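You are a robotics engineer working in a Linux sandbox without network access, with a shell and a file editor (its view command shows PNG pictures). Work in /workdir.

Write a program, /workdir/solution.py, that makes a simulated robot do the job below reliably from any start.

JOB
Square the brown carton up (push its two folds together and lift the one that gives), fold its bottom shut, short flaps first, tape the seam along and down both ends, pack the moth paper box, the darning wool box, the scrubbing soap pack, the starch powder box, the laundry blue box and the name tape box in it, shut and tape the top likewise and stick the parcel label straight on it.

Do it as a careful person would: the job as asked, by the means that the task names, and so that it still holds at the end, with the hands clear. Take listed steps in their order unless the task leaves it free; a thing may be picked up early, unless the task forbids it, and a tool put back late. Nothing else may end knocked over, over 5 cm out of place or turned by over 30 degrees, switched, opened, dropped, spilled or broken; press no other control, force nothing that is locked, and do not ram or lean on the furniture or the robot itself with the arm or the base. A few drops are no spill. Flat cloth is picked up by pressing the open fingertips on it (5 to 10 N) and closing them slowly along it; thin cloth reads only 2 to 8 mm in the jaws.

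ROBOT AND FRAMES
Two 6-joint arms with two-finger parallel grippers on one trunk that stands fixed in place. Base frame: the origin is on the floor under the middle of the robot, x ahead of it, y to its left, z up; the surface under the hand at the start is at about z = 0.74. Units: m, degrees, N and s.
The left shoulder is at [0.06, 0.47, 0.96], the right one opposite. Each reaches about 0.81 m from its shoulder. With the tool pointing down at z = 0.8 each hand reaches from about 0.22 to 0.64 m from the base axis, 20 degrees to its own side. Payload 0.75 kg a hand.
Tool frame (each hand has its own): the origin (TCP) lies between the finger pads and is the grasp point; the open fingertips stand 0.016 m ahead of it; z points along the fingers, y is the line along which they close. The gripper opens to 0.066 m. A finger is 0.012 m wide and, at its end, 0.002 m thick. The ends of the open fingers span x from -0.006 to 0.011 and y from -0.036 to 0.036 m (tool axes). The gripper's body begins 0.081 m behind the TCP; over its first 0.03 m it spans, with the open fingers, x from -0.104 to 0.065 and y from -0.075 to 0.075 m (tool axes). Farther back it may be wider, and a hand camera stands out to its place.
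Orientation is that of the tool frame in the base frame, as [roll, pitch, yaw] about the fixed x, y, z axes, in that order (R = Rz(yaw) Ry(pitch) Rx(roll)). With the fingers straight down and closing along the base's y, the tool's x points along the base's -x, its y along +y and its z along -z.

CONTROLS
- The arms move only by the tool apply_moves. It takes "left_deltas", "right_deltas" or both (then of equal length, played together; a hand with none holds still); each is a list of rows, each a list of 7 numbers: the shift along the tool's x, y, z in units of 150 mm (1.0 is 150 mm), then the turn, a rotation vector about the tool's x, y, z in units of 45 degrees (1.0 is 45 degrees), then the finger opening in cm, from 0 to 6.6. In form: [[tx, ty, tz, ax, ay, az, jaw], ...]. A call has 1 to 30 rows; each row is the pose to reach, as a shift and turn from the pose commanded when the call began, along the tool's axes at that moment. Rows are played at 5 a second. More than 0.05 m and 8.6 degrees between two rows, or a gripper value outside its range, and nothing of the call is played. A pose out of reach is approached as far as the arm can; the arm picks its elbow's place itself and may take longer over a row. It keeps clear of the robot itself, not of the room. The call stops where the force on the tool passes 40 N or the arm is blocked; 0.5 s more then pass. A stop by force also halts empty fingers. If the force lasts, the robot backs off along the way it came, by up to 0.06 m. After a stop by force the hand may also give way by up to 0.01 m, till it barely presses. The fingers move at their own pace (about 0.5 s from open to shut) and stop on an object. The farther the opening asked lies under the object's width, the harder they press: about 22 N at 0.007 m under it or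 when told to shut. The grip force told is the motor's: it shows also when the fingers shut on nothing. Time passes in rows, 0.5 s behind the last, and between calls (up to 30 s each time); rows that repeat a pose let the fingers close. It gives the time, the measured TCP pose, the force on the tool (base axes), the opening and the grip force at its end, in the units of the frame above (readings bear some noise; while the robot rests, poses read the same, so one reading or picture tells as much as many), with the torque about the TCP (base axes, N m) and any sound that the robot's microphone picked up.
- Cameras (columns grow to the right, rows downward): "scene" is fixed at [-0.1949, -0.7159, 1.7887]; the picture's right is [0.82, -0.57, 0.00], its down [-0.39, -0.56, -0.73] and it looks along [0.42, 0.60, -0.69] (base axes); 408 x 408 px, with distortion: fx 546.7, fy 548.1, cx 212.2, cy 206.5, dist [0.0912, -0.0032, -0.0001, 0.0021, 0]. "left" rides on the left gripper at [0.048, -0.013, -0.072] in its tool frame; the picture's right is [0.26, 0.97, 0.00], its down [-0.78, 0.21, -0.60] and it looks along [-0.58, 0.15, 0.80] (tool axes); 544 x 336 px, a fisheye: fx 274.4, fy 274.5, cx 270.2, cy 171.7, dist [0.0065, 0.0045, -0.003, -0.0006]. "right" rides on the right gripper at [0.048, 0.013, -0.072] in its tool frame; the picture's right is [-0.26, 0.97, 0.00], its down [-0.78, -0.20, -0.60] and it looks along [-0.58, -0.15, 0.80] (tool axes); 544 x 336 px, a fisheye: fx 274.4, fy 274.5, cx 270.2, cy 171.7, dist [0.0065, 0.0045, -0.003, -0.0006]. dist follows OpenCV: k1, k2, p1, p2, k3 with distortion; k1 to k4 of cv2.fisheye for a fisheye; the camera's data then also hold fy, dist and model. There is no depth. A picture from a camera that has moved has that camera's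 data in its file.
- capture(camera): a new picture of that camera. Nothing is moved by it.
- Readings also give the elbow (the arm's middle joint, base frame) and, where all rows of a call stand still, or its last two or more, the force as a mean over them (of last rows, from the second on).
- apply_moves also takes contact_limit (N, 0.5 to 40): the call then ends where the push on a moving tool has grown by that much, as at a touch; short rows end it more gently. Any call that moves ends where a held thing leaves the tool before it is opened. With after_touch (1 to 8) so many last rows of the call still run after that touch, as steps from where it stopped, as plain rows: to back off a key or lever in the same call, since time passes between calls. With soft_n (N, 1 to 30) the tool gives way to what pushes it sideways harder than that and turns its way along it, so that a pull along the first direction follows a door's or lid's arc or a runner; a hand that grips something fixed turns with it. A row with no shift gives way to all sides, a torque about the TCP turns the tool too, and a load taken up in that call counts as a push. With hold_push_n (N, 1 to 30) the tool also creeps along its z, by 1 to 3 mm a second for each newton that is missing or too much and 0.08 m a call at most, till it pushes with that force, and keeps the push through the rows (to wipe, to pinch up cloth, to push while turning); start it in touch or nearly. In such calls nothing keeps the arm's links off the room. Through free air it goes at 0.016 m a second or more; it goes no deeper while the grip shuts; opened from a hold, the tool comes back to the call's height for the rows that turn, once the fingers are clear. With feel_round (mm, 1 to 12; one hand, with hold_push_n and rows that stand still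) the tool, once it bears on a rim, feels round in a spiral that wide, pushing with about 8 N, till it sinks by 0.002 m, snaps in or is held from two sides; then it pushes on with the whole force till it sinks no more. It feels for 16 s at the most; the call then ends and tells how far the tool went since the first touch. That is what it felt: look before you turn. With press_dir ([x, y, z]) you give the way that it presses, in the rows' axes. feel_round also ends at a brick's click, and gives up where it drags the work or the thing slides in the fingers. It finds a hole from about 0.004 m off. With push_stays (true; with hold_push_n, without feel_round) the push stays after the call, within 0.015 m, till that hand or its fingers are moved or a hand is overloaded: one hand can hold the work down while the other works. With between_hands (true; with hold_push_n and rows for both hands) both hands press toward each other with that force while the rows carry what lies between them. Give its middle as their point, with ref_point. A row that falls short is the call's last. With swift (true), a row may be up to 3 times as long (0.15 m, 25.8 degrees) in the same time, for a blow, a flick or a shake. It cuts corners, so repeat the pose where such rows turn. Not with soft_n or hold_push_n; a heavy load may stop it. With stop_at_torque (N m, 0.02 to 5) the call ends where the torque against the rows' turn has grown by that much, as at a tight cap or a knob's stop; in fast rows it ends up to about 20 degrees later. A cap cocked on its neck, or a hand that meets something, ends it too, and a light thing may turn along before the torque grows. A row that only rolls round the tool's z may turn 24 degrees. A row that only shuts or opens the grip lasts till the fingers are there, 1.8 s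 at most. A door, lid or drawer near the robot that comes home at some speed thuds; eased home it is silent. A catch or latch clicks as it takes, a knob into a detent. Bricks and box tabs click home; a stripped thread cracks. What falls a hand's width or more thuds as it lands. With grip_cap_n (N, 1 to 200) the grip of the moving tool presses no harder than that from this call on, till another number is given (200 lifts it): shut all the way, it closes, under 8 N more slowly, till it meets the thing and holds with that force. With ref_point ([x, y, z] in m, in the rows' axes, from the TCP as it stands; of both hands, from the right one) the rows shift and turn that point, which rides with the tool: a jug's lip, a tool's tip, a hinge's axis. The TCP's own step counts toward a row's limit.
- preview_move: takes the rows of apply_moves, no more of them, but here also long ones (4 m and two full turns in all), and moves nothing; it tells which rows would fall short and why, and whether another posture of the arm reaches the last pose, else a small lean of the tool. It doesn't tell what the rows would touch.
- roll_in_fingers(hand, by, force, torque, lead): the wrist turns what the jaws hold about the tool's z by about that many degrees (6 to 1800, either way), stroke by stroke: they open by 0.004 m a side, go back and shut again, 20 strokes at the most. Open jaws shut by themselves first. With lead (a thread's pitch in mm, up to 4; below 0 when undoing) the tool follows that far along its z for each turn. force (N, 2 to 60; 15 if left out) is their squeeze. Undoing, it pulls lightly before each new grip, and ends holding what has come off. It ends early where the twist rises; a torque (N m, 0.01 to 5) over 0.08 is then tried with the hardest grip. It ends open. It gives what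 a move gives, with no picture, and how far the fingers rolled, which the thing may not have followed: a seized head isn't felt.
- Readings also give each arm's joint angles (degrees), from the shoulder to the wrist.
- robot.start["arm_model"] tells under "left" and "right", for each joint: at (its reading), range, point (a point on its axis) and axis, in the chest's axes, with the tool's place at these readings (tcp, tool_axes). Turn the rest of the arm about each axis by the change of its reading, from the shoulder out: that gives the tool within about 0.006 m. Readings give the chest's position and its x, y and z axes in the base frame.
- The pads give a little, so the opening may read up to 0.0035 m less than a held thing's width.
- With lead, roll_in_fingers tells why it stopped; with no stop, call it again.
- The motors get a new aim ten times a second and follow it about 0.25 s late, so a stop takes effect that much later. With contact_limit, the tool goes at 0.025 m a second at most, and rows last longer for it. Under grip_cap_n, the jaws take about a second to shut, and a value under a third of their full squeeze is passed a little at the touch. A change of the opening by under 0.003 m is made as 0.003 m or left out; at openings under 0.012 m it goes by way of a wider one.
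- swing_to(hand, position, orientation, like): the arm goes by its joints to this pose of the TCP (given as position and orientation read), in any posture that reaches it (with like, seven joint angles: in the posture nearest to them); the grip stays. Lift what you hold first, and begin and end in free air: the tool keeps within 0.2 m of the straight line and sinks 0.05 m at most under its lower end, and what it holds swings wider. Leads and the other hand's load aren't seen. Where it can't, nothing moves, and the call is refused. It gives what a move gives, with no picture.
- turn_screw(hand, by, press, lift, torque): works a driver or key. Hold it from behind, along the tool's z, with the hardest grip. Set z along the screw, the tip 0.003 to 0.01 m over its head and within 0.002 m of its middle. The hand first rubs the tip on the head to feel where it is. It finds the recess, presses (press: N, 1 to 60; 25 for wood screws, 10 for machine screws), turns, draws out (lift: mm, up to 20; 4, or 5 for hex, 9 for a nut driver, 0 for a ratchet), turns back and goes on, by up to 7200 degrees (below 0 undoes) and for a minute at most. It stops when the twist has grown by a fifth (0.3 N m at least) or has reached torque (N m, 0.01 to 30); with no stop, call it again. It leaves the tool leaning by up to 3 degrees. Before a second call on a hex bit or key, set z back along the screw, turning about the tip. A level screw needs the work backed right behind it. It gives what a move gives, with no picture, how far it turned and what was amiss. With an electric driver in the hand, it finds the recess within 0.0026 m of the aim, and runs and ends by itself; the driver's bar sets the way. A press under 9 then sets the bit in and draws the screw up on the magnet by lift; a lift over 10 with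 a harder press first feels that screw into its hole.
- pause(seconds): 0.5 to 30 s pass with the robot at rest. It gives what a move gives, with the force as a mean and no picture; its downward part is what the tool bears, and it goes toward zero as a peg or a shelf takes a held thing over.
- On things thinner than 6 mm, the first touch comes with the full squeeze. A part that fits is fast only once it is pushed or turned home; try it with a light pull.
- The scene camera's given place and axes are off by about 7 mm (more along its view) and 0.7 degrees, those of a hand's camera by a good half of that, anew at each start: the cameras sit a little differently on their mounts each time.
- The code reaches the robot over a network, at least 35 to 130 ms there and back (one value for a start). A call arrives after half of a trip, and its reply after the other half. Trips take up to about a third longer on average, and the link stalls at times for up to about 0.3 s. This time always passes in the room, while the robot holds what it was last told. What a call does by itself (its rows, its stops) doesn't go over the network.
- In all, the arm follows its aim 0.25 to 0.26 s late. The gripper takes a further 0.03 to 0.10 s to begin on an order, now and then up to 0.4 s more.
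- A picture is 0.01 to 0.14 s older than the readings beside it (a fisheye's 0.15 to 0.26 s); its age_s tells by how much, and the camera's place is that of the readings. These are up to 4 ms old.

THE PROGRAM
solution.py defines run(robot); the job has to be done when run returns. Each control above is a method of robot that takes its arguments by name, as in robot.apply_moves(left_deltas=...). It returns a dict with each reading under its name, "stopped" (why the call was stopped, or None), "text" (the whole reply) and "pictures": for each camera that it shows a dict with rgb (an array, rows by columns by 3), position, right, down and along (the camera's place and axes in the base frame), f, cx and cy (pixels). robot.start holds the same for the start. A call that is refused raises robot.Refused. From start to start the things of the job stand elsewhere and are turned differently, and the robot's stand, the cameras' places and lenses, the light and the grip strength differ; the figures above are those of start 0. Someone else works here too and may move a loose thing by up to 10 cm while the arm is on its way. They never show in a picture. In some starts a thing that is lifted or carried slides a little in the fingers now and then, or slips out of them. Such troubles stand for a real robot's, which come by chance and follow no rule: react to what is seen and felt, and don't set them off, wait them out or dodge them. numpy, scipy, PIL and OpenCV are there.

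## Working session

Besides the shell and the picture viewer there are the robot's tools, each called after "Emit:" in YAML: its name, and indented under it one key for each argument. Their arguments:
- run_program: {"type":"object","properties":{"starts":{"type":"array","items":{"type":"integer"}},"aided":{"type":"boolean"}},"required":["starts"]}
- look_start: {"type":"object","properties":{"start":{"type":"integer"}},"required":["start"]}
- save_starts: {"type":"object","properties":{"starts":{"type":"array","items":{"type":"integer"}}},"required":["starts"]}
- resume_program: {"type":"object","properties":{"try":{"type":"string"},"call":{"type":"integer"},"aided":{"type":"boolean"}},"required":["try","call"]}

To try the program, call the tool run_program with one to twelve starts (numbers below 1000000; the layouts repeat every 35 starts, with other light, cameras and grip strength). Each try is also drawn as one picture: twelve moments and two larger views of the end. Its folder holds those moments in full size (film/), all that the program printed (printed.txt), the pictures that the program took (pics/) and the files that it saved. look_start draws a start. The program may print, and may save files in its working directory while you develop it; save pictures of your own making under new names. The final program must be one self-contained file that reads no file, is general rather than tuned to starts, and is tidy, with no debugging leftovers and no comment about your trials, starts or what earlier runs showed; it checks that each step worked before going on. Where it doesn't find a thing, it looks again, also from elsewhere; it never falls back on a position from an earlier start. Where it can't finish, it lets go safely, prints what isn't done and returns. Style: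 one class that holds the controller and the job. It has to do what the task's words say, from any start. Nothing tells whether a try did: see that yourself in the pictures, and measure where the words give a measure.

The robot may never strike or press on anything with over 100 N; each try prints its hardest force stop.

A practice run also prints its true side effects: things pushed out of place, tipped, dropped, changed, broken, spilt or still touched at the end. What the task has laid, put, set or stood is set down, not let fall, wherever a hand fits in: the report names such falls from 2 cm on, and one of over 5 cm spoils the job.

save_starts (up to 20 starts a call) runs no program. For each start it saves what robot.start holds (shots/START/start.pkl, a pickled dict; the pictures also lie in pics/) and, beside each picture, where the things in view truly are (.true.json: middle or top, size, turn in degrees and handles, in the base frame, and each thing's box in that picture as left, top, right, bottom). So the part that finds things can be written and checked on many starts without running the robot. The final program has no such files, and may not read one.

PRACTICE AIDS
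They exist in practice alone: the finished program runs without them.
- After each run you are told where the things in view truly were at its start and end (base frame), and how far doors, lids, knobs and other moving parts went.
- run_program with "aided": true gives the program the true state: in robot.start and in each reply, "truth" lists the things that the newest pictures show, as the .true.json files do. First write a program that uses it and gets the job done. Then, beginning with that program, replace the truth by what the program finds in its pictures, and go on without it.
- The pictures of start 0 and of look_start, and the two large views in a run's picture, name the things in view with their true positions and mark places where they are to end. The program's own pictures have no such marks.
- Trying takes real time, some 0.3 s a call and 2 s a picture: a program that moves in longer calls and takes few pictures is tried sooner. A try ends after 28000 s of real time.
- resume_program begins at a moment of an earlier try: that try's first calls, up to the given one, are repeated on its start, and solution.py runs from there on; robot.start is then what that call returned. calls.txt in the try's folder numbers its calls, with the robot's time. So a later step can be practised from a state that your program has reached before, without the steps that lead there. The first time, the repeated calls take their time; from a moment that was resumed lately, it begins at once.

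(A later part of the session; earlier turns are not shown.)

```bash
cd /workdir; wc -l src/*.py; cat src/00_head.py src/10_arm.py
```

```text
   112 src/00_head.py
   163 src/10_arm.py
   227 src/20_camera.py
   128 src/30_models.py
   149 src/35_poses.py
   255 src/40_control.py
   186 src/50_sight.py
   296 src/60_job.py
   210 src/62_square.py
   186 src/64_seal.py
   172 src/66_pack.py
     4 src/90_run.py
  2088 total
"""Square up, tape, pack, shut and label a carton with two arms."""
import itertools
import re
from collections import namedtuple
from functools import partial
from types import SimpleNamespace

import cv2
import numpy as np
from scipy.spatial.distance import cdist
from scipy.spatial.transform import Rotation

HANDS = ("left", "right")
OTHER = {"left": "right", "right": "left"}
X, Y, UP = np.eye(3)
ZERO = np.zeros(3)
TABLE, BOARD_TOP = 0.74, 1.07

# A waypoint: TCP position, tool axes, opening (cm) and wanted push (N). None keeps the last value.
Aim = namedtuple("Aim", "p R jaw push", defaults=(None, None, None, None))


class Failed(Exception):
    """A step of the job did not work."""


# ---------------------------------------------------------------- geometry

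def vec(*values):
    return np.array(values, float)


def unit(v):
    return np.asarray(v, float) / np.linalg.norm(v)


def turn(axis, degrees):
    return cv2.Rodrigues(unit(axis) * np.radians(degrees))[0]


def rx(degrees):
    return turn((1, 0, 0), degrees)


def ry(degrees):
    return turn((0, 1, 0), degrees)


def rz(degrees):
    return turn((0, 0, 1), degrees)


def rotvec(R):
    """Rotation vector in degrees."""
    return np.degrees(Rotation.from_matrix(R).as_rotvec())


def from_rotvec(degrees):
    return cv2.Rodrigues(np.radians(np.asarray(degrees, float)))[0]


def axes(z, y):
    """Tool axes with the fingers along z, closing as nearly as possible along y."""
    z = unit(z)
    y = unit(y - z * np.dot(y, z))
    return np.column_stack([np.cross(y, z), y, z])


def sind(degrees):
    return np.sin(np.radians(degrees))


def cosd(degrees):
    return np.cos(np.radians(degrees))


def wrap(degrees, period=360):
    return (degrees + period / 2) % period - period / 2


def heading(v):
    return np.degrees(np.arctan2(v[1], v[0]))


def aim(point, R, offset, jaw=None, push=None):
    """The waypoint that puts the tool's point `offset` at `point`."""
    return Aim(point - R @ np.asarray(offset, float), R, jaw, push)


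def placed(path, x, y, yaw):
    """Waypoints given in the frame of a thing that stands on the table, in the base frame."""
    if not isinstance(path, Aim):
        return [placed(point, x, y, yaw) for point in path]
    R = rz(yaw)
    return Aim(R @ path.p + (x, y, TABLE), R @ path.R, path.jaw, R @ (ZERO if path.push is None else path.push))


def raised(point, height, jaw=None):
    return point._replace(p=point.p + height * UP, jaw=point.jaw if jaw is None else jaw)


def pair(stages):
    """The two hands' paths from stages that hold a waypoint for each."""
    return [list(path) for path in zip(*stages)]


def leaning(degrees):
    """Tool axes with the fingers down and toward +x, the hand's camera on the +x side."""
    return axes(vec(sind(degrees), 0, -cosd(degrees)), -Y)


DOWN = axes(-UP, Y)


# ---------------------------------------------------------------- arm model

SIDE = {"left": -1, "right": 1}
SHOULDER = {hand: vec(0.06, -0.47 * side, 0.96) for hand, side in SIDE.items()}
UPPER_ARM, FOREARM, WRIST_TO_TCP, ELBOW_OFFSET = 0.3059, 0.3, 0.2, 11.31
REACH = 0.601
JOINT_MIN, JOINT_MAX = vec(-175, -104, 2, -175, -105, -175), vec(175, 70, 178, 175, 126, 175)
JOINT_STIFFNESS = vec(86, 290, 300, 45, 93, 20)
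JOINT_FRICTION, FRICTION_PER_SAG = vec(0.28, 0.21, 0.57, 0.19, 0.2, 0.41), vec(0, 0.45, 0, 1, 0, 0)
SLACK = vec(1.5, 1.8, 1.45, 0.4, 0.2, 0.5)  # share of the friction that a small reversal has to overcome


def links(hand, q):
    """TCP, tool axes, elbow, wrist and the six joint axes."""
    side = SIDE[hand]
    waist = rz(side * q[0])
    elbow = SHOULDER[hand] + waist @ ry(q[1] + ELBOW_OFFSET)[:, 2] * UPPER_ARM
    forearm = waist @ ry(q[1] + q[2])
    wrist = elbow + forearm[:, 2] * FOREARM
    rolled = forearm @ rz(side * q[3])
    R = rolled @ ry(q[4]) @ rz(side * q[5])
    hinges = np.array([side * UP, waist[:, 1], waist[:, 1], side * forearm[:, 2], rolled[:, 1], side * R[:, 2]])
    return wrist + R[:, 2] * WRIST_TO_TCP, R, elbow, wrist, hinges


def forward(hand, q):
    return links(hand, q)[:2]


def stretch(hand, p, R):
    """Distance from the shoulder to the wrist."""
    return np.linalg.norm(p - R[:, 2] * WRIST_TO_TCP - SHOULDER[hand])


def postures(hand, p, R):
    """Both wrist postures for a pose; a pose out of reach is drawn in."""
    side = SIDE[hand]
    w = p - R[:, 2] * WRIST_TO_TCP - SHOULDER[hand]
    d = np.clip(np.linalg.norm(w), 0.06, REACH)
    waist, dip = heading(w), np.degrees(np.arctan2(np.hypot(w[0], w[1]), w[2]))
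    upper = np.degrees(np.arccos((UPPER_ARM ** 2 + d * d - FOREARM ** 2) / (2 * UPPER_ARM * d)))
    lower = np.degrees(np.arccos((FOREARM ** 2 + d * d - UPPER_ARM ** 2) / (2 * FOREARM * d)))
    shoulder = dip - upper - ELBOW_OFFSET
    M = (rz(waist) @ ry(dip + lower)).T @ R
    bend = np.degrees(np.arccos(np.clip(M[2, 2], -1, 1)))
    roll, twist = heading(M[:, 2]), np.degrees(np.arctan2(M[2, 1], -M[2, 0]))
    return [vec(side * waist, shoulder, dip + lower - shoulder, side * wrap(roll + flip), sign * bend,
                side * wrap(twist + flip)) for sign, flip in ((1, 0), (-1, 180))]


def nearest(hand, q, p, R):
    """The joint angles for a pose that follow on from q."""
    return min((q + wrap(other - q) for other in postures(hand, p, R)), key=lambda other: np.abs(other - q).sum())


def margin(q):
    return min((q - JOINT_MIN).min(), (JOINT_MAX - q).min())


def ease(hand, start, path):
    """How well the arm follows a path from these joint angles: 1 is with ease, below 0 it cannot."""
    q, least = start, 1.0
    for a, b in zip([path[0], *path], path):
        spin = rotvec(a.R.T @ b.R)
        count = 1 + int(max(np.linalg.norm(b.p - a.p) / 0.04, np.linalg.norm(spin) / 12))
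        for t in np.arange(1, count + 1) / count:
            p, R = a.p + t * (b.p - a.p), a.R @ from_rotvec(t * spin)
            q = nearest(hand, q, p, R)
            least = min(least, margin(q) / 10, (abs(q[4]) - 6) / 10, (REACH - 0.002 - stretch(hand, p, R)) / 0.02)
    return least


def posture(hand, path):
    """The ease of a path and the joint angles to begin it with; the wrist bent forward is preferred."""
    options = []
    for q in postures(hand, path[0].p, path[0].R):
        options.append((ease(hand, q, path), q))
        if options[-1][0] > 0.8:
            break
    return max(options, key=lambda option: option[0] + 0.1 * (option[1][4] > 0))


def yielding(hand, q, force, offset=(0, 0, 0)):
    """How far the joints give, in degrees, to a force on the tool's point `offset`."""
    p, R, elbow, wrist, hinges = links(hand, q)
    levers = p + R @ np.asarray(offset, float) - np.array([SHOULDER[hand]] * 2 + [elbow] + [wrist] * 3)
    return np.degrees(np.cross(hinges, levers) @ force / JOINT_STIFFNESS)


def sag(hand, q):
    """How far the joints give, in degrees, to the arm's own weight."""
    _, R, elbow, wrist, hinges = links(hand, q)
    shoulder, z = SHOULDER[hand], R[:, 2]
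    levers = np.array([UP, 0.86 * (elbow - shoulder) + 2.06 * (wrist - shoulder) + 0.25 * z,
                       1.74 * (wrist - elbow), 0.5 * z, 0.37 * z, UP])
    return np.einsum("ij,ij->i", hinges, np.cross(levers, -UP))


# Points of the hand in its tool frame: the tip of the shut fingers, one finger's outside, and the rest.
TIP, TIP_EDGE = vec(0.0025, 0, 0.016), vec(-0.003, 0, 0.016)
FINGER = np.array([(x, y, z) for xs, y, z in (((-0.003, 0.008), 0.002, 0.016), ((-0.013, 0.015), 0.015, -0.015),
                                              ((-0.022, 0.025), 0.024, -0.04)) for x in xs])
PALM = np.array([(x, y, z) for x in (-0.034, 0.019) for y in (-0.075, 0, 0.075) for z in (-0.072, -0.105)]
                + [(x, y, z) for x, zs in ((-0.104, (-0.087, -0.13)), (0.065, (-0.065, -0.1)))
                   for y in (-0.025, 0.025) for z in zs]
                + [(x, y, z) for x in (-0.03, 0.03) for y in (-0.035, 0.035) for z in (-0.16, -0.23)])
NOTHING = np.zeros((0, 3))
READY = vec(0, -25, 110)
ASIDE = vec(0, -30, 115, 0, 85, 0)
JOINT_SWEEP = vec(1, 1, 1, 0.5, 0.5, 0.25)


def body(hand, q, jaw, held=NOTHING):
    """Points on the underside of the forearm (the first six), on the hand and on what it holds."""
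    p, R, elbow, wrist, _ = links(hand, q)
    finger = FINGER + (0, jaw / 200, 0)
    return np.vstack([elbow + np.arange(6)[:, None] * (wrist - elbow) / 5 - 0.035 * UP,
                      p + np.vstack([finger, finger * (1, -1, 1), PALM, held]) @ R.T])


def clearances(hand, points, blocks):
    """How far an arm's points stay from its own shoulder and from each block."""
    return np.array([np.linalg.norm(points[6:] - SHOULDER[hand], axis=1).min() - 0.11,
                     *(block.distances(points).min() for block in blocks)])


def merit(hand, path, blocks):
    """How well an arm follows a path among blocks: 1 is with ease, below 0 it cannot."""
    if max(stretch(hand, point.p, point.R) for point in path) > REACH:
        return -1
    least, q = posture(hand, path)
    for point in path if least > 0 else []:
        q = nearest(hand, q, point.p, point.R)
        least = min(least, clearances(hand, body(hand, q, point.jaw or 0), blocks).min() / 0.008)
    return least


def sweep(change):
    """A measure of how far a change of the joints moves the hand."""
    return np.abs(change * JOINT_SWEEP).max(axis=-1)


class Block(namedtuple("Block", "centre yaw size top")):
    """An upright block that stands for a thing or for a place."""

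    @property
    def pose(self):
        return self.centre[0], self.centre[1], self.yaw

    def distances(self, points):
        cos, sin = cosd(self.yaw), sind(self.yaw)
        flat = np.abs((points[:, :2] - self.centre[:2]) @ ((cos, -sin), (sin, cos))) - np.divide(self.size, 2)
        outside = np.column_stack([flat, points[:, 2] - self.top])
        return np.linalg.norm(np.maximum(outside, 0), axis=1) + np.minimum(outside.max(axis=1), 0)

    def footprint(self):
        along, across = np.meshgrid(*(np.linspace(-size / 2, size / 2, 2 + int(size / 0.025)) for size in self.size))
        return np.column_stack([along.ravel(), across.ravel(), 0 * along.ravel()]) @ rz(self.yaw).T + (*self.centre[:2], 0)

    def gap(self, other):
        return other.distances(self.footprint()).min()
```

```bash
cd /workdir; cat src/60_job.py src/62_square.py
```

```text
    # ------------------------------------------------------------ taking and putting down

    def obstacles(self, *ignored):
        return [block for name, block in self.blocks.items() if name not in ignored]

    def attempt(self, step, *arguments):
        """Do a step; after a mishap clear the hands. Tells whether it worked."""
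        try:
            step(*arguments)
            return True
        except Failed as trouble:
            print(f"Mishap: {trouble}.")
            if step != self.let_go:
                self.insist(self.let_go)
            return False

    def insist(self, step, *arguments, tries=5):
        if not any(self.attempt(step, *arguments) for _ in range(tries - 1)):
            step(*arguments)

    def let_go(self):
        """Stop pressing, lift the hands and put back what they hold; what they have lost is looked for below them."""
        lost = [arm.thing for hand, arm in self.arm.items() if arm.thing and self.width(hand) < 0.012]
        for hand, arm in self.arm.items():
            self.rest(hand)
            if arm.thing in lost:
                self.blocks[arm.thing] = self.blocks[arm.thing]._replace(centre=vec(*arm.p[:2], TABLE))
            if not arm.thing or arm.thing in lost:
                self.hold(hand)
        for hand, arm in self.arm.items():
            if arm.p[2] < TABLE + 0.25:
                self.shift(hand, 0.08 * UP - 0.03 * arm.R[:, 2] * (1, 1, 0), step=0.015)
        for arm in self.arm.values():
            if arm.thing:
                arm.put_back()
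        for name in set(lost) - {GUN}:
            self.spot(name)

    def hold(self, hand, thing=None, points=NOTHING, put_back=None, load=None):
        """Note what a hand holds: its points in the tool frame, how to put it back, and its weight with its middle."""
        vars(self.arm[hand]).update(thing=thing, held=points, put_back=put_back, load=load)

    def confirm(self, name, hand):
        """Measure a thing from where the hand is; it has to be about where it was planned for."""
        before = self.blocks[name]
        if not self.accept(name, recognise([self.capture(hand)], name, before)):
            self.seek(name)
        block = self.blocks[name]
        if np.linalg.norm(block.centre - before.centre) > 0.025 or abs(wrap(block.yaw - before.yaw)) > 12 or block.size != before.size:
            raise Failed(f"the {name} has moved")
        return block

    def take(self, name, hand, grip, width, force):
        self.withdraw(OTHER[hand])
        self.travel(**{hand: [point._replace(jaw=6.6) for point in way_in(grip, self.blocks[name].pose)]})
        _, above, there = way_in(grip, self.confirm(name, hand).pose)
        self.go(hand, above)
        self.settle(hand)
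        if self.go(hand, there, step=0.005, contact_limit=12):
            raise Failed(f"the fingers met something beside the {name}")
        self.settle(hand)
        self.grip(hand, 0, 8, grip_cap_n=force)
        if abs(self.width(hand) - width) > 0.006:
            self.grip(hand, grip.jaw)
            raise Failed(f"the {name} was not gripped")

    def release(self, hand, jaw):
        self.hold(hand)
        self.grip(hand, jaw)

    def lower(self, hand, point):
        """Set down what a hand holds, at this waypoint or where it meets something before it."""
        self.go(hand, point._replace(jaw=None), step=0.005, contact_limit=7)

    def take_item(self, name, hand, grip):
        self.take(name, hand, grip, self.blocks[name].size[1], 10)
        block = self.blocks[name]
        corners = resting(cuboid((*block.size, block.top - TABLE)))
        self.hold(hand, name, (corners - grip.p) @ grip.R, partial(self.put_item, name, hand, grip, block))
        self.shift(hand, 0.1 * UP, step=0.02)
        self.check_hold(hand)

    def put_item(self, name, hand, grip, block):
        high, _, there = path = way_in(grip._replace(jaw=0), block.pose)
        self.travel(**{hand: path})
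        self.go(hand, [path[1], raised(there, 0.012)])
        self.check_hold(hand)
        self.settle(hand)
        self.lower(hand, raised(there, -0.002))
        self.release(hand, grip.jaw)
        self.blocks[name] = block
        self.go(hand, [raised(there, 0.035, grip.jaw), raised(high, 0, grip.jaw)])

    def take_gun(self):
        """Lift the gun with a light grip, in which it sinks into its seat, and then hold it fast."""
        self.take(GUN, "right", GUN_GRIP, HANDLE_SIZE[1] + 0.001, 14)
        outline = vec((0.2, 0, 0), (0.2, -0.04, 0), (0.1, 0.07, 0), (0.1, -0.045, 0), (-0.1, 0, 0)) @ GUN_IN_TOOL.T
        self.hold("right", GUN, outline, self.put_gun, (3.5, 0.085 * GUN_IN_TOOL[:, 0]))
        if not self.shift("right", 0.05 * UP, step=0.006):
            self.shift("right", 0.12 * UP, step=0.012)
        self.shift("right", 0.04 * UP, step=0.012, grip_cap_n=200)
        self.check_hold("right")

    def put_gun(self):
        path = gun_way_down(self.gun_place.pose)
        self.travel(right=path)
        self.go("right", path[1])
        self.check_hold("right")
        self.settle("right")
        self.go("right", path[2:], step=0.01)
        self.release("right", GUN_GRIP.jaw)
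        self.blocks[GUN] = self.gun_place
        self.shift("right", 0.12 * UP)

    def carry_gun(self):
        self.take_gun()
        self.put_gun()

    def right_gun(self, end, along, over):
        """Lift the fallen gun by the end of its handle till it hangs, and lay it down on this or its other side."""
        blocks = self.obstacles(GUN)
        easy, lean, flip = max((merit("right", gun_way_up(end, along, lean, flip)[:3], blocks) - abs(lean) / 100, lean, flip)
                               for lean in range(-45, 46, 15) for flip in (0, 180))
        if easy < -0.9:
            raise Failed("the tape gun is out of reach")
        up, down = gun_way_up(end, along, lean, flip), partial(gun_way_over, flip + 180 * over)
        place = self.plan_gun_place(down)
        self.withdraw("left")
        self.travel(right=up[:3])
        self.go("right", up[1])
        self.settle("right")
        self.go("right", up[2], step=0.005, contact_limit=10)
        self.grip("right", 0, 8, grip_cap_n=200)
        if not 0.014 < self.width("right") < 0.04:
            self.grip("right", 6)
            raise Failed("the handle of the tape gun was not gripped")
        self.hold("right", GUN, cuboid((0.08, 0.12, 0.18), 0.19 * UP), partial(self.lay_gun, down(place.pose), place), (3.5, 0.1 * UP))
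        self.go("right", up[3:], step=0.012)
        self.arm["right"].put_back()

    def lay_gun(self, path, place):
        """Lay the hanging gun down; if it comes down on its edge, it is rolled so that it tips over."""
        self.travel(right=path)
        self.go("right", path[1:-1], step=0.012)
        self.check_hold("right")
        rolled = [turn(rz(place.yaw) @ X, roll * (self.width("right") > 0.026)) @ path[-1].R for roll in (35, -35)]
        R = max(rolled, key=lambda R: ease("right", self.arm["right"].q, [path[-2], path[-2]._replace(R=R)]))
        self.go("right", Aim(R=R))
        self.lower("right", path[-1]._replace(R=R))
        self.release("right", 6)
        self.blocks[GUN] = place
        self.shift("right", -0.1 * R[:, 2], step=0.015)

    def stow_gun(self):
        """Bring the gun to its place, wherever and however it lies."""
        for least in (-0.5, -0.5, -2) * 3:
            handle = self.seek_gun()
            gun, place = self.blocks[GUN], self.gun_place
            if handle:
                self.attempt(self.right_gun, *handle, True)
            elif np.linalg.norm(gun.centre - place.centre) < 0.028 and abs(wrap(gun.yaw - place.yaw)) < 14:
                return
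            elif merit("right", way_in(GUN_GRIP, gun.pose), self.obstacles(GUN)) > least:
                self.attempt(self.carry_gun)
            else:
                end = set_down([GUN_SHAPE[0][:4].mean(axis=0)], *gun.pose)[0]
                self.attempt(self.right_gun, end, rz(gun.yaw) @ X, False)
        raise Failed("the tape gun does not stay in its place")

    # ------------------------------------------------------------ making room

    def in_the_way(self, block):
        """Whether a block stands where the carton or the hands at it will pass, or before an item that is hard to reach."""
        carton, bench = self.carton, self.bench
        places = [Block(bench, bench[2], (0.36, 0.34), TABLE), Block(bench, bench[2], (0.54, 0.12), TABLE)]
        if carton.attitude == LYING and carton.wall < 45:
            middle, yaw = vec(*carton.pose[:2], 0), self.squaring_yaw()
            if yaw != carton.pose[2]:
                places += [Block(middle, between, (0.5, 0.29), TABLE) for between in np.linspace(carton.pose[2], yaw, 4)]
            squared = vec(*(middle - 0.02 * rz(yaw)[:, 0])[:2], yaw)
            hands = np.interp(block.top - TABLE, (0.038, 0.058), (0.52, 0.65)), 0.09
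            places += [Block(middle - 0.025 * rz(yaw)[:, 1] + slid, yaw, hands, TABLE) for slid in (ZERO, self.squaring_slide(yaw))]
            places += [Block(pose, pose[2], (0.29, 0.3), TABLE) for pose in np.linspace(squared, bench, 5)]
        for far in (self.blocks[name] for name in self.stranded if self.blocks[name].size != block.size):
            inward = unit((SHOULDER["left"] - far.centre) * (1, 1, 0))
            places.append(Block(far.centre + 0.09 * inward, heading(inward), (0.18, 0.12), TABLE))
        return any(block.gap(place) < 0 for place in places)

    def elbow_room(self, block, ignored):
        """How far a block stands from all things; 0 if it is not on the free table."""
        points = block.footprint()
        if on_map(self.free, points).mean() < 0.9:
            return 0
        return min(other.distances(points).min() for other in self.obstacles("table", ignored))

    def packing_choice(self, name, block):
        """The merit, hand and grip with which an item is best taken to be packed."""
        blocks = self.obstacles(name, "carton") + [Block(self.bench, self.bench[2], (0.27, 0.29), TABLE + 0.19)]
        grips = [(hand, packing_grip(hand, name, block, flip)) for hand in HANDS for flip in (0, 180)]
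        return max(((merit(hand, way_in(grip, block.pose), blocks), hand, grip) for hand, grip in grips),
                   key=lambda option: option[0])

    def plan_move(self, name):
        """A hand, a grip and a place for an item from which it is easy to pack; None if there are none."""
        block, blocks = self.blocks[name], self.obstacles(name)
        grips = [(merit(hand, way_in(grip, block.pose), blocks) - abs(lean) / 200 + 5 * offset, hand, grip)
                 for hand in HANDS for lean in range(-48, 65, 8) for offset in (0, -0.022) for flip in (0, 180)
                 for grip in [item_grip(block, lean, offset, flip)]]
        grips = [option[1:] for option in sorted(grips, key=lambda option: -option[0])[:4] if option[0] > 0]
        places = [vec(x, y, TABLE) for x in np.arange(0.3, 0.67, 0.03) for y in np.arange(-0.66, 0.7, 0.03)]
        places.sort(key=lambda place: np.linalg.norm(place - vec(0.45, np.copysign(0.42, place[1]), TABLE)) + (place[1] < 0))
        for margin, (hand, grip), place in itertools.product((0.05, 0.03), grips, places):
            for turned in (0, -30, 30, -60, 60, 90, -90) if np.linalg.norm(place - SHOULDER[hand]) < 0.7 else ():
                there = block._replace(centre=place, yaw=heading(place - SHOULDER[hand]) + turned - heading(-grip.R[:, 0]))
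                if (self.elbow_room(there, name) > margin and not self.in_the_way(there)
                        and merit(hand, way_in(grip, there.pose), blocks) > 0.7 and self.packing_choice(name, there)[0] > 0.8):
                    return hand, grip, there
        return None

    def plan_rake(self, name):
        """A hand and how it pulls an item toward its shoulder; None if there is no way to."""
        block, blocks = self.blocks[name], self.obstacles(name)
        for hook, pull, hand, face in itertools.product((1, 0), (0.09, 0.06, 0.035), HANDS, (0, 90, 180, 270)):
            out, away = rz(block.yaw + face) @ X, (block.centre - SHOULDER[hand]) * (1, 1, 0)
            lane = [block._replace(centre=block.centre - share * pull * out) for share in (0.5, 1)]
            if (out @ unit(away) > 0.5 and np.linalg.norm(away - pull * out) > 0.52
                    and all(part.gap(other) > 0 for part in lane for other in self.obstacles(name, "table"))):
                for lean in range(20, 51, 6) if hook else (40, 46):
                    if merit(hand, rake_way(block, hand, face, lean, hook, pull), blocks) > 0.2:
                        return hand, face, lean, hook, pull
        return None

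    def rake(self, name, hand, *how):
        self.withdraw(OTHER[hand])
        self.look(hand, self.blocks[name].centre, 0.32)
        block = self.confirm(name, hand)
        path = rake_way(block, hand, *how)
        self.travel(**{hand: path})
        self.go(hand, path[1])
        self.settle(hand)
        on_top = self.go(hand, path[2], step=0.005, contact_limit=8) or not how[2]
        self.go(hand, Aim(push=-7 * UP * bool(on_top)))
        self.go(hand, Aim(self.arm[hand].p + path[3].p - path[2].p, path[3].R), step=0.006)
        self.go(hand, path[4]._replace(push=ZERO))
        self.blocks[name] = block._replace(centre=block.centre - how[3] * rz(block.yaw + how[0]) @ X)
        self.seek(name)

    def ready(self, name):
        block = self.blocks[name]
        return not self.in_the_way(block) and self.packing_choice(name, block)[0] > 0.4

    def improve(self, name):
        """Move an item to a better place, or pull it nearer; tells whether there was a way to."""
        plan = self.plan_move(name)
        if plan:
            self.take_item(name, *plan[:2])
            self.put_item(name, *plan)
            return True
        plan = self.plan_rake(name)
        if plan:
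            self.rake(name, *plan)
        return bool(plan)

    def plan_gun_place(self, way_down=gun_way_down):
        """A place that this way down leads to: near the gun's home, but away from other things and the table's edges."""
        home, blocks = self.gun_home, self.obstacles(GUN)
        inland = 0.005 * cv2.distanceTransform(np.uint8(hulls(self.free)), cv2.DIST_L2, 3)
        options = []
        for x, y, yaw in (home.pose, *itertools.product(np.arange(0.3, 0.72, 0.03), np.arange(-0.75, 0, 0.03), range(-135, 136, 15))):
            there = home._replace(centre=vec(x, y, TABLE), yaw=yaw)
            gap = self.elbow_room(there, GUN)
            if gap > 0.008:
                options.append((np.linalg.norm(there.centre - home.centre) + abs(yaw - home.yaw) / 600 - 10 * min(0.03, gap)
                                - 4 * min(0.18, on_map(inland, there.centre[None])[0]), there))
        for _, there in sorted(options, key=lambda option: option[0]):
            if (way_down is not gun_way_down or not self.in_the_way(there)) and all(
                    merit("right", way(there.pose), blocks) > 0.5 for way in {gun_way_down, way_down}):
                return there
        raise Failed("there is no room for the tape gun")

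    def make_room(self):
        """Move aside what is in the carton's way, and bring near what could not be packed from where it is."""
        if self.in_the_way(self.gun_place):
            self.gun_place = self.plan_gun_place()
        if self.in_the_way(self.blocks[GUN]):
            self.stow_gun()
        for _ in range(18):
            names = sorted((name for name in ITEMS if name in self.blocks and not self.ready(name)),
                           key=lambda name: np.linalg.norm(self.blocks[name].centre - SHOULDER["left"]))
            self.stranded &= set(names)
            if not any(map(self.improve, names)):
                far = {name for name in names if self.packing_choice(name, self.blocks[name])[0] < 0}
                if far <= self.stranded:
                    return
                self.stranded |= far

    # ------------------------------------------------------------ squaring and turning the carton

    def at_carton(self, path, hand="left"):
        x, y, yaw = self.carton.pose
        return placed(path, x, y, yaw + 180 * HANDS.index(hand))

    def squaring_yaw(self):
        """The direction in which the flat carton has to lie for both hands to reach its folds."""
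        yaw = self.carton.pose[2]
        return yaw if -110 < yaw < -68 else np.clip(yaw, -98, -80)

    def twist_flat(self):
        """Turn the flat carton where it lies, by pushing its folds at opposite corners."""
        (x, y, start), goal = self.carton.pose, self.squaring_yaw()
        heights = np.full(2, TABLE)

        def stage(yaw, gap, up):
            reach = rz(yaw) @ vec(-(LONG + SHORT) / 2 - gap, np.copysign(0.1, start - goal), 0)
            return fold_aims(yaw, vec(x, y, heights[0] + up) + reach, vec(x, y, heights[1] + up) - reach, (-10, -10))

        self.travel(*pair([stage(start, 0.015, 0.1), stage(start, 0.015, 0), stage(goal, 0, 0)]))
        self.move(*stage(start, 0.015, 0.02))
        self.settle(*HANDS)
        for index, hand in enumerate(HANDS):
            self.touch(hand, -0.035 * UP)
            heights[index] = self.point(hand, TIP_EDGE)[2]
        self.move(*stage(start, 0.015, 0.003))
        self.settle(*HANDS)
        self.move(*pair(stage(yaw, 0, 0.003) for yaw in np.linspace(start, goal, 6)), step=0.006)
        self.move(*pair([stage(goal, 0.012, 0.01), stage(goal, 0.012, 0.1)]))
        self.expect(pose=vec(x, y, goal))

    def left_fold(self):
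        x, y, yaw = self.carton.pose
        return vec(x, y, TABLE) - (LONG + SHORT * cosd(self.carton.wall)) / 2 * rz(yaw)[:, 0]

    def squaring_slide(self, yaw):
        """How the carton is slid toward the work place while it is first raised."""
        along = rz(yaw)[:, 0]
        slide = vec(*(self.bench - self.carton.pose)[:2], 0) + SHORT * cosd(self.carton.wall) / 2 * along
        return slide + max(0, 0.08 - slide @ along) * along

    def plant(self):
        """Set the left fingertips on the table below them; gives their place."""
        self.settle(*HANDS)
        self.touch("left", -0.035 * UP)
        place = self.point("left", TIP_EDGE)
        self.go("left", Aim(push=-3 * UP))
        return place

    def span(self):
        return np.linalg.norm(self.point("left", TIP_EDGE) - self.point("right", TIP_EDGE))

    def prise(self, height):
        """Push the folds of the flat carton together and lift the right one, so that it stays a little open."""
        start, yaw = self.carton.wall, self.carton.pose[2]
        along, far, _ = rz(yaw).T
        fold, fingers = self.left_fold() - 0.03 * far, partial(fold_aims, yaw)

        def rise(angle):
            return SHORT * (along * cosd(angle) + UP * sind(angle))

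        left, right = fold - 0.008 * along, fold + (LONG + 0.01) * along + rise(start - 2)
        self.travel(*pair(fingers(left + up * UP, right + up * UP) for up in (0.1, 0.02)))
        self.move(*fingers(left + 0.02 * UP, right + 0.025 * UP))
        left = self.plant()
        if start < 6:
            self.touch("right", -0.05 * UP)
            right[2] = self.point("right", TIP_EDGE)[2] + height
            self.shift("right", 0.008 * UP)
        self.go("right", [fingers(left, right - k * along)[1] for k in (0, 0.005)], step=0.004)
        self.settle("right")
        self.go("right", fingers(left, right - 0.022 * along, push=3 * along)[1], step=0.004)
        right[:2] = self.point("right", TIP_EDGE)[:2]
        stopped = self.move(Aim(push=13 * along - 3 * UP), fingers(left, right, push=(22 if start < 12 else 5) * along)[1])
        span, slide = self.span(), ZERO

        def stage(angle, force, leans=(0, 0), share=0.0, up=0.006):
            tip, offset = right - 0.005 * along + rise(max(angle, start)) - rise(start), share * slide
            return fingers(left + up * UP + offset, tip + offset, leans, force * unit(tip - left))

        def swing(*stages):
            return self.move(*pair(stage(*values) for values in stages), step=0.008, swivel=3)

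        for leans in ((0, 0), (-10, -10), (8, -10), (8, 8), (-10, 8), (0, 0)) if start < 12 else ():
            stopped = stopped or swing((start + 12, 22, leans, 0, 0.005))
            if span - self.span() > 0.002:
                break
        stopped = stopped or swing((24, 12), (35, 7, (0, 0), 0, 0.008))
        held = not stopped and all(np.linalg.norm(arm.p - self.pose(hand)[0]) < 0.015 for hand, arm in self.arm.items())
        if held and (start > 12 or span - self.span() > 0.008):
            slide = self.squaring_slide(yaw)
            swing((55, 4, (8, -8), 0.5, 0.012), (72, 3, (18, -12), 1, 0.012), (88, 3, (25, -12), 1, 0.012))
            self.call("pause", seconds=2)
            swing((70, 2, (18, -12), 1, 0.012), (50, 2, (8, -8), 1, 0.01), (32, 1, (0, -4), 1, 0.008))
            self.expect(pose=self.carton.pose + (*(slide - 0.01 * along)[:2], 0), wall=max(start, 22))
            swing((self.carton.wall - 8, 0, (0, 0), 1))
        self.move(*([Aim(self.arm[hand].p + SIDE[hand] * 0.015 * along + up * UP, push=ZERO) for up in (0.005, 0.12)] for hand in HANDS))

    def overbend(self, seconds):
        """Raise the right fold till the carton leans to the left, and hold it there so that the creases set."""
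        start, yaw = self.carton.wall, self.carton.pose[2]
        along, fold = rz(yaw)[:, 0], self.left_fold()

        def fork(angles, force=1.0):
            return placed([fork_aim(angle, force) for angle in angles], *fold[:2], yaw)

        stop = fold_aims(yaw, fold - 0.01 * along, ZERO, (27, 0))[0]
        first = fork([start], 0)[0]
        beside = first._replace(p=first.p + 0.045 * along + 0.003 * UP)
        self.travel([raised(stop, 0.1), stop], [raised(beside, 0.08), beside, *fork([93, 137])])
        self.move(raised(stop, 0.02), beside)
        fold = self.plant()
        if self.go("right", fork(np.linspace(start, 93, 8)), step=0.008):
            raise Failed("the carton does not give")
        self.go("left", [Aim(self.arm["left"].p - back * along + up * UP, push=ZERO) for back, up in ((0.03, 0.02), (0.12, 0.16))])
        if self.now["right_wrist_force"][2] < 3:
            raise Failed("the carton slid away")
        self.go("right", fork(np.linspace(93, 137, 8)), step=0.01)
        self.call("pause", seconds=seconds)
        self.go("right", fork(range(130, 89, -8), 0.2), step=0.012)
        self.shift("right", 0.03 * along + 0.06 * UP, 5.0, ZERO)
        self.expect(pose=vec(*(fold + (LONG / 2 + CARD) * along)[:2], yaw), wall=90)

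    def square(self):
        heights, seconds = itertools.cycle((0.002, 0.004, 0.0, 0.006, 0.001, 0.003)), 6
        for _ in range(9):
            self.see_carton(walls=(2, 20, 45, 70, 90))
            if self.carton.wall > 84:
                return
            if self.carton.wall > 12 and self.left_fold()[1] < self.bench[1] + LONG / 2 + 0.04:
                self.overbend(seconds)
                seconds = min(30, 2 * seconds)
                continue
            self.make_room()
            if self.carton.wall < 6 and self.squaring_yaw() != self.carton.pose[2]:
                self.twist_flat()
            else:
                self.prise(next(heights))
        raise Failed("the carton does not stay square")

    def handle(self, attitude, roll, hold):
        """Squeeze the carton between the hands, turn it to an attitude and set it down at the work place."""
        carton = self.carton
        start, first = carton.pose.copy(), carton.attitude
        start[2] = self.bench[2] + wrap(start[2] - self.bench[2], 180)

        def stage(share, up=0.0, gap=0.0, force=0.0):
            now = first + share * (attitude - first)
            height = up - carton_plates(now, 90, carton.flaps)[..., 2].min()
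            return [placed(squeeze_aim(hand, now, roll, hold, height, gap, force), *(start + share * (self.bench - start)))
                    for hand in HANDS]

        lift = 0.015 if attitude != first else 0.005
        carrying = [stage(share, lift, 0, 13) for share in np.linspace(0, 1, 10)]
        self.travel(*pair([stage(0, 0.08, 0.04), stage(0, 0, 0.02), *carrying]))
        self.move(*stage(0, 0, 0.02))
        self.settle(*HANDS)
        self.move(*pair([stage(0), stage(0, force=13)]), step=0.008)
        self.move(*pair(carrying), step=0.015)
        self.move(*stage(1, force=13), step=0.005)
        self.move(*pair([stage(1), stage(1, 0, 0.03)]), step=0.01)
        self.move(*stage(1, 0.1, 0.05))
        self.expect(pose=self.bench.copy(), attitude=attitude, wall=90)

    def centre_carton(self):
        """See the carton, and bring it back to the work place if it has strayed; gives the views."""
        for _ in range(4):
            views = self.see_carton()
            off, attitude = self.carton.pose - self.bench, self.carton.attitude
            if np.linalg.norm(off[:2]) < 0.025 and off[0] < 0.018 and abs(wrap(off[2], 180)) < 8:
                return views
            if abs(wrap(off[2], 180)) > 45:
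                self.spin()
            else:
                self.handle(attitude, *((90, ZERO) if attitude == INVERTED else (-90, 0.028 * Y)))
        raise Failed("the carton does not stay at the work place")

    def turn_to(self, goal):
        """Tip the carton over, in quarter turns about its length, till it has this attitude."""
        possible = ()
        for _ in range(7):
            self.see_carton((55,), possible)
            now = self.carton.attitude
            if now == goal:
                return
            if goal == INVERTED and self.carton.wall < 84:
                self.square()
            possible = now, now + np.clip(goal - now, -90, 90)
            self.attempt(self.handle, possible[1], *((-90, vec(0, 0.03, 0.05)) if possible[1] == UPRIGHT else (90, 0.05 * UP)))
        raise Failed("the carton does not turn over")

    def spin(self):
        """Turn the carton nearly end for end, or what it lacks of that, between two fingertips on its long walls."""
        start = vec(*self.carton.pose[:2], 60 + wrap(self.carton.pose[2] + 30, 180))
        goal = vec(*(self.bench[:2] - (0.005, 0.015)), 164)

        def stage(share, gap=0.0, up=0.0):
            x, y, azimuth = start + share * (goal - start)
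            distance = SHORT / 2 + 0.0055 + gap + 0.008 * abs(cosd(azimuth))
            return placed(couple_aims(azimuth, distance, 0.07, self.rim() - 0.03 + up), x, y, 0)

        path = [stage(0, 0.02, 0.06), stage(0, 0.02), *map(stage, np.linspace(0, 1, 18)), stage(1, 0.008), stage(1, 0.008, 0.05)]
        self.travel(*pair(path))
        self.move(*path[1])
        self.settle(*HANDS)
        self.move(*pair(path[2:-2]), step=0.012)
        self.move(*pair(path[-2:]))
        self.expect(pose=goal - (0, 0, 270))
```

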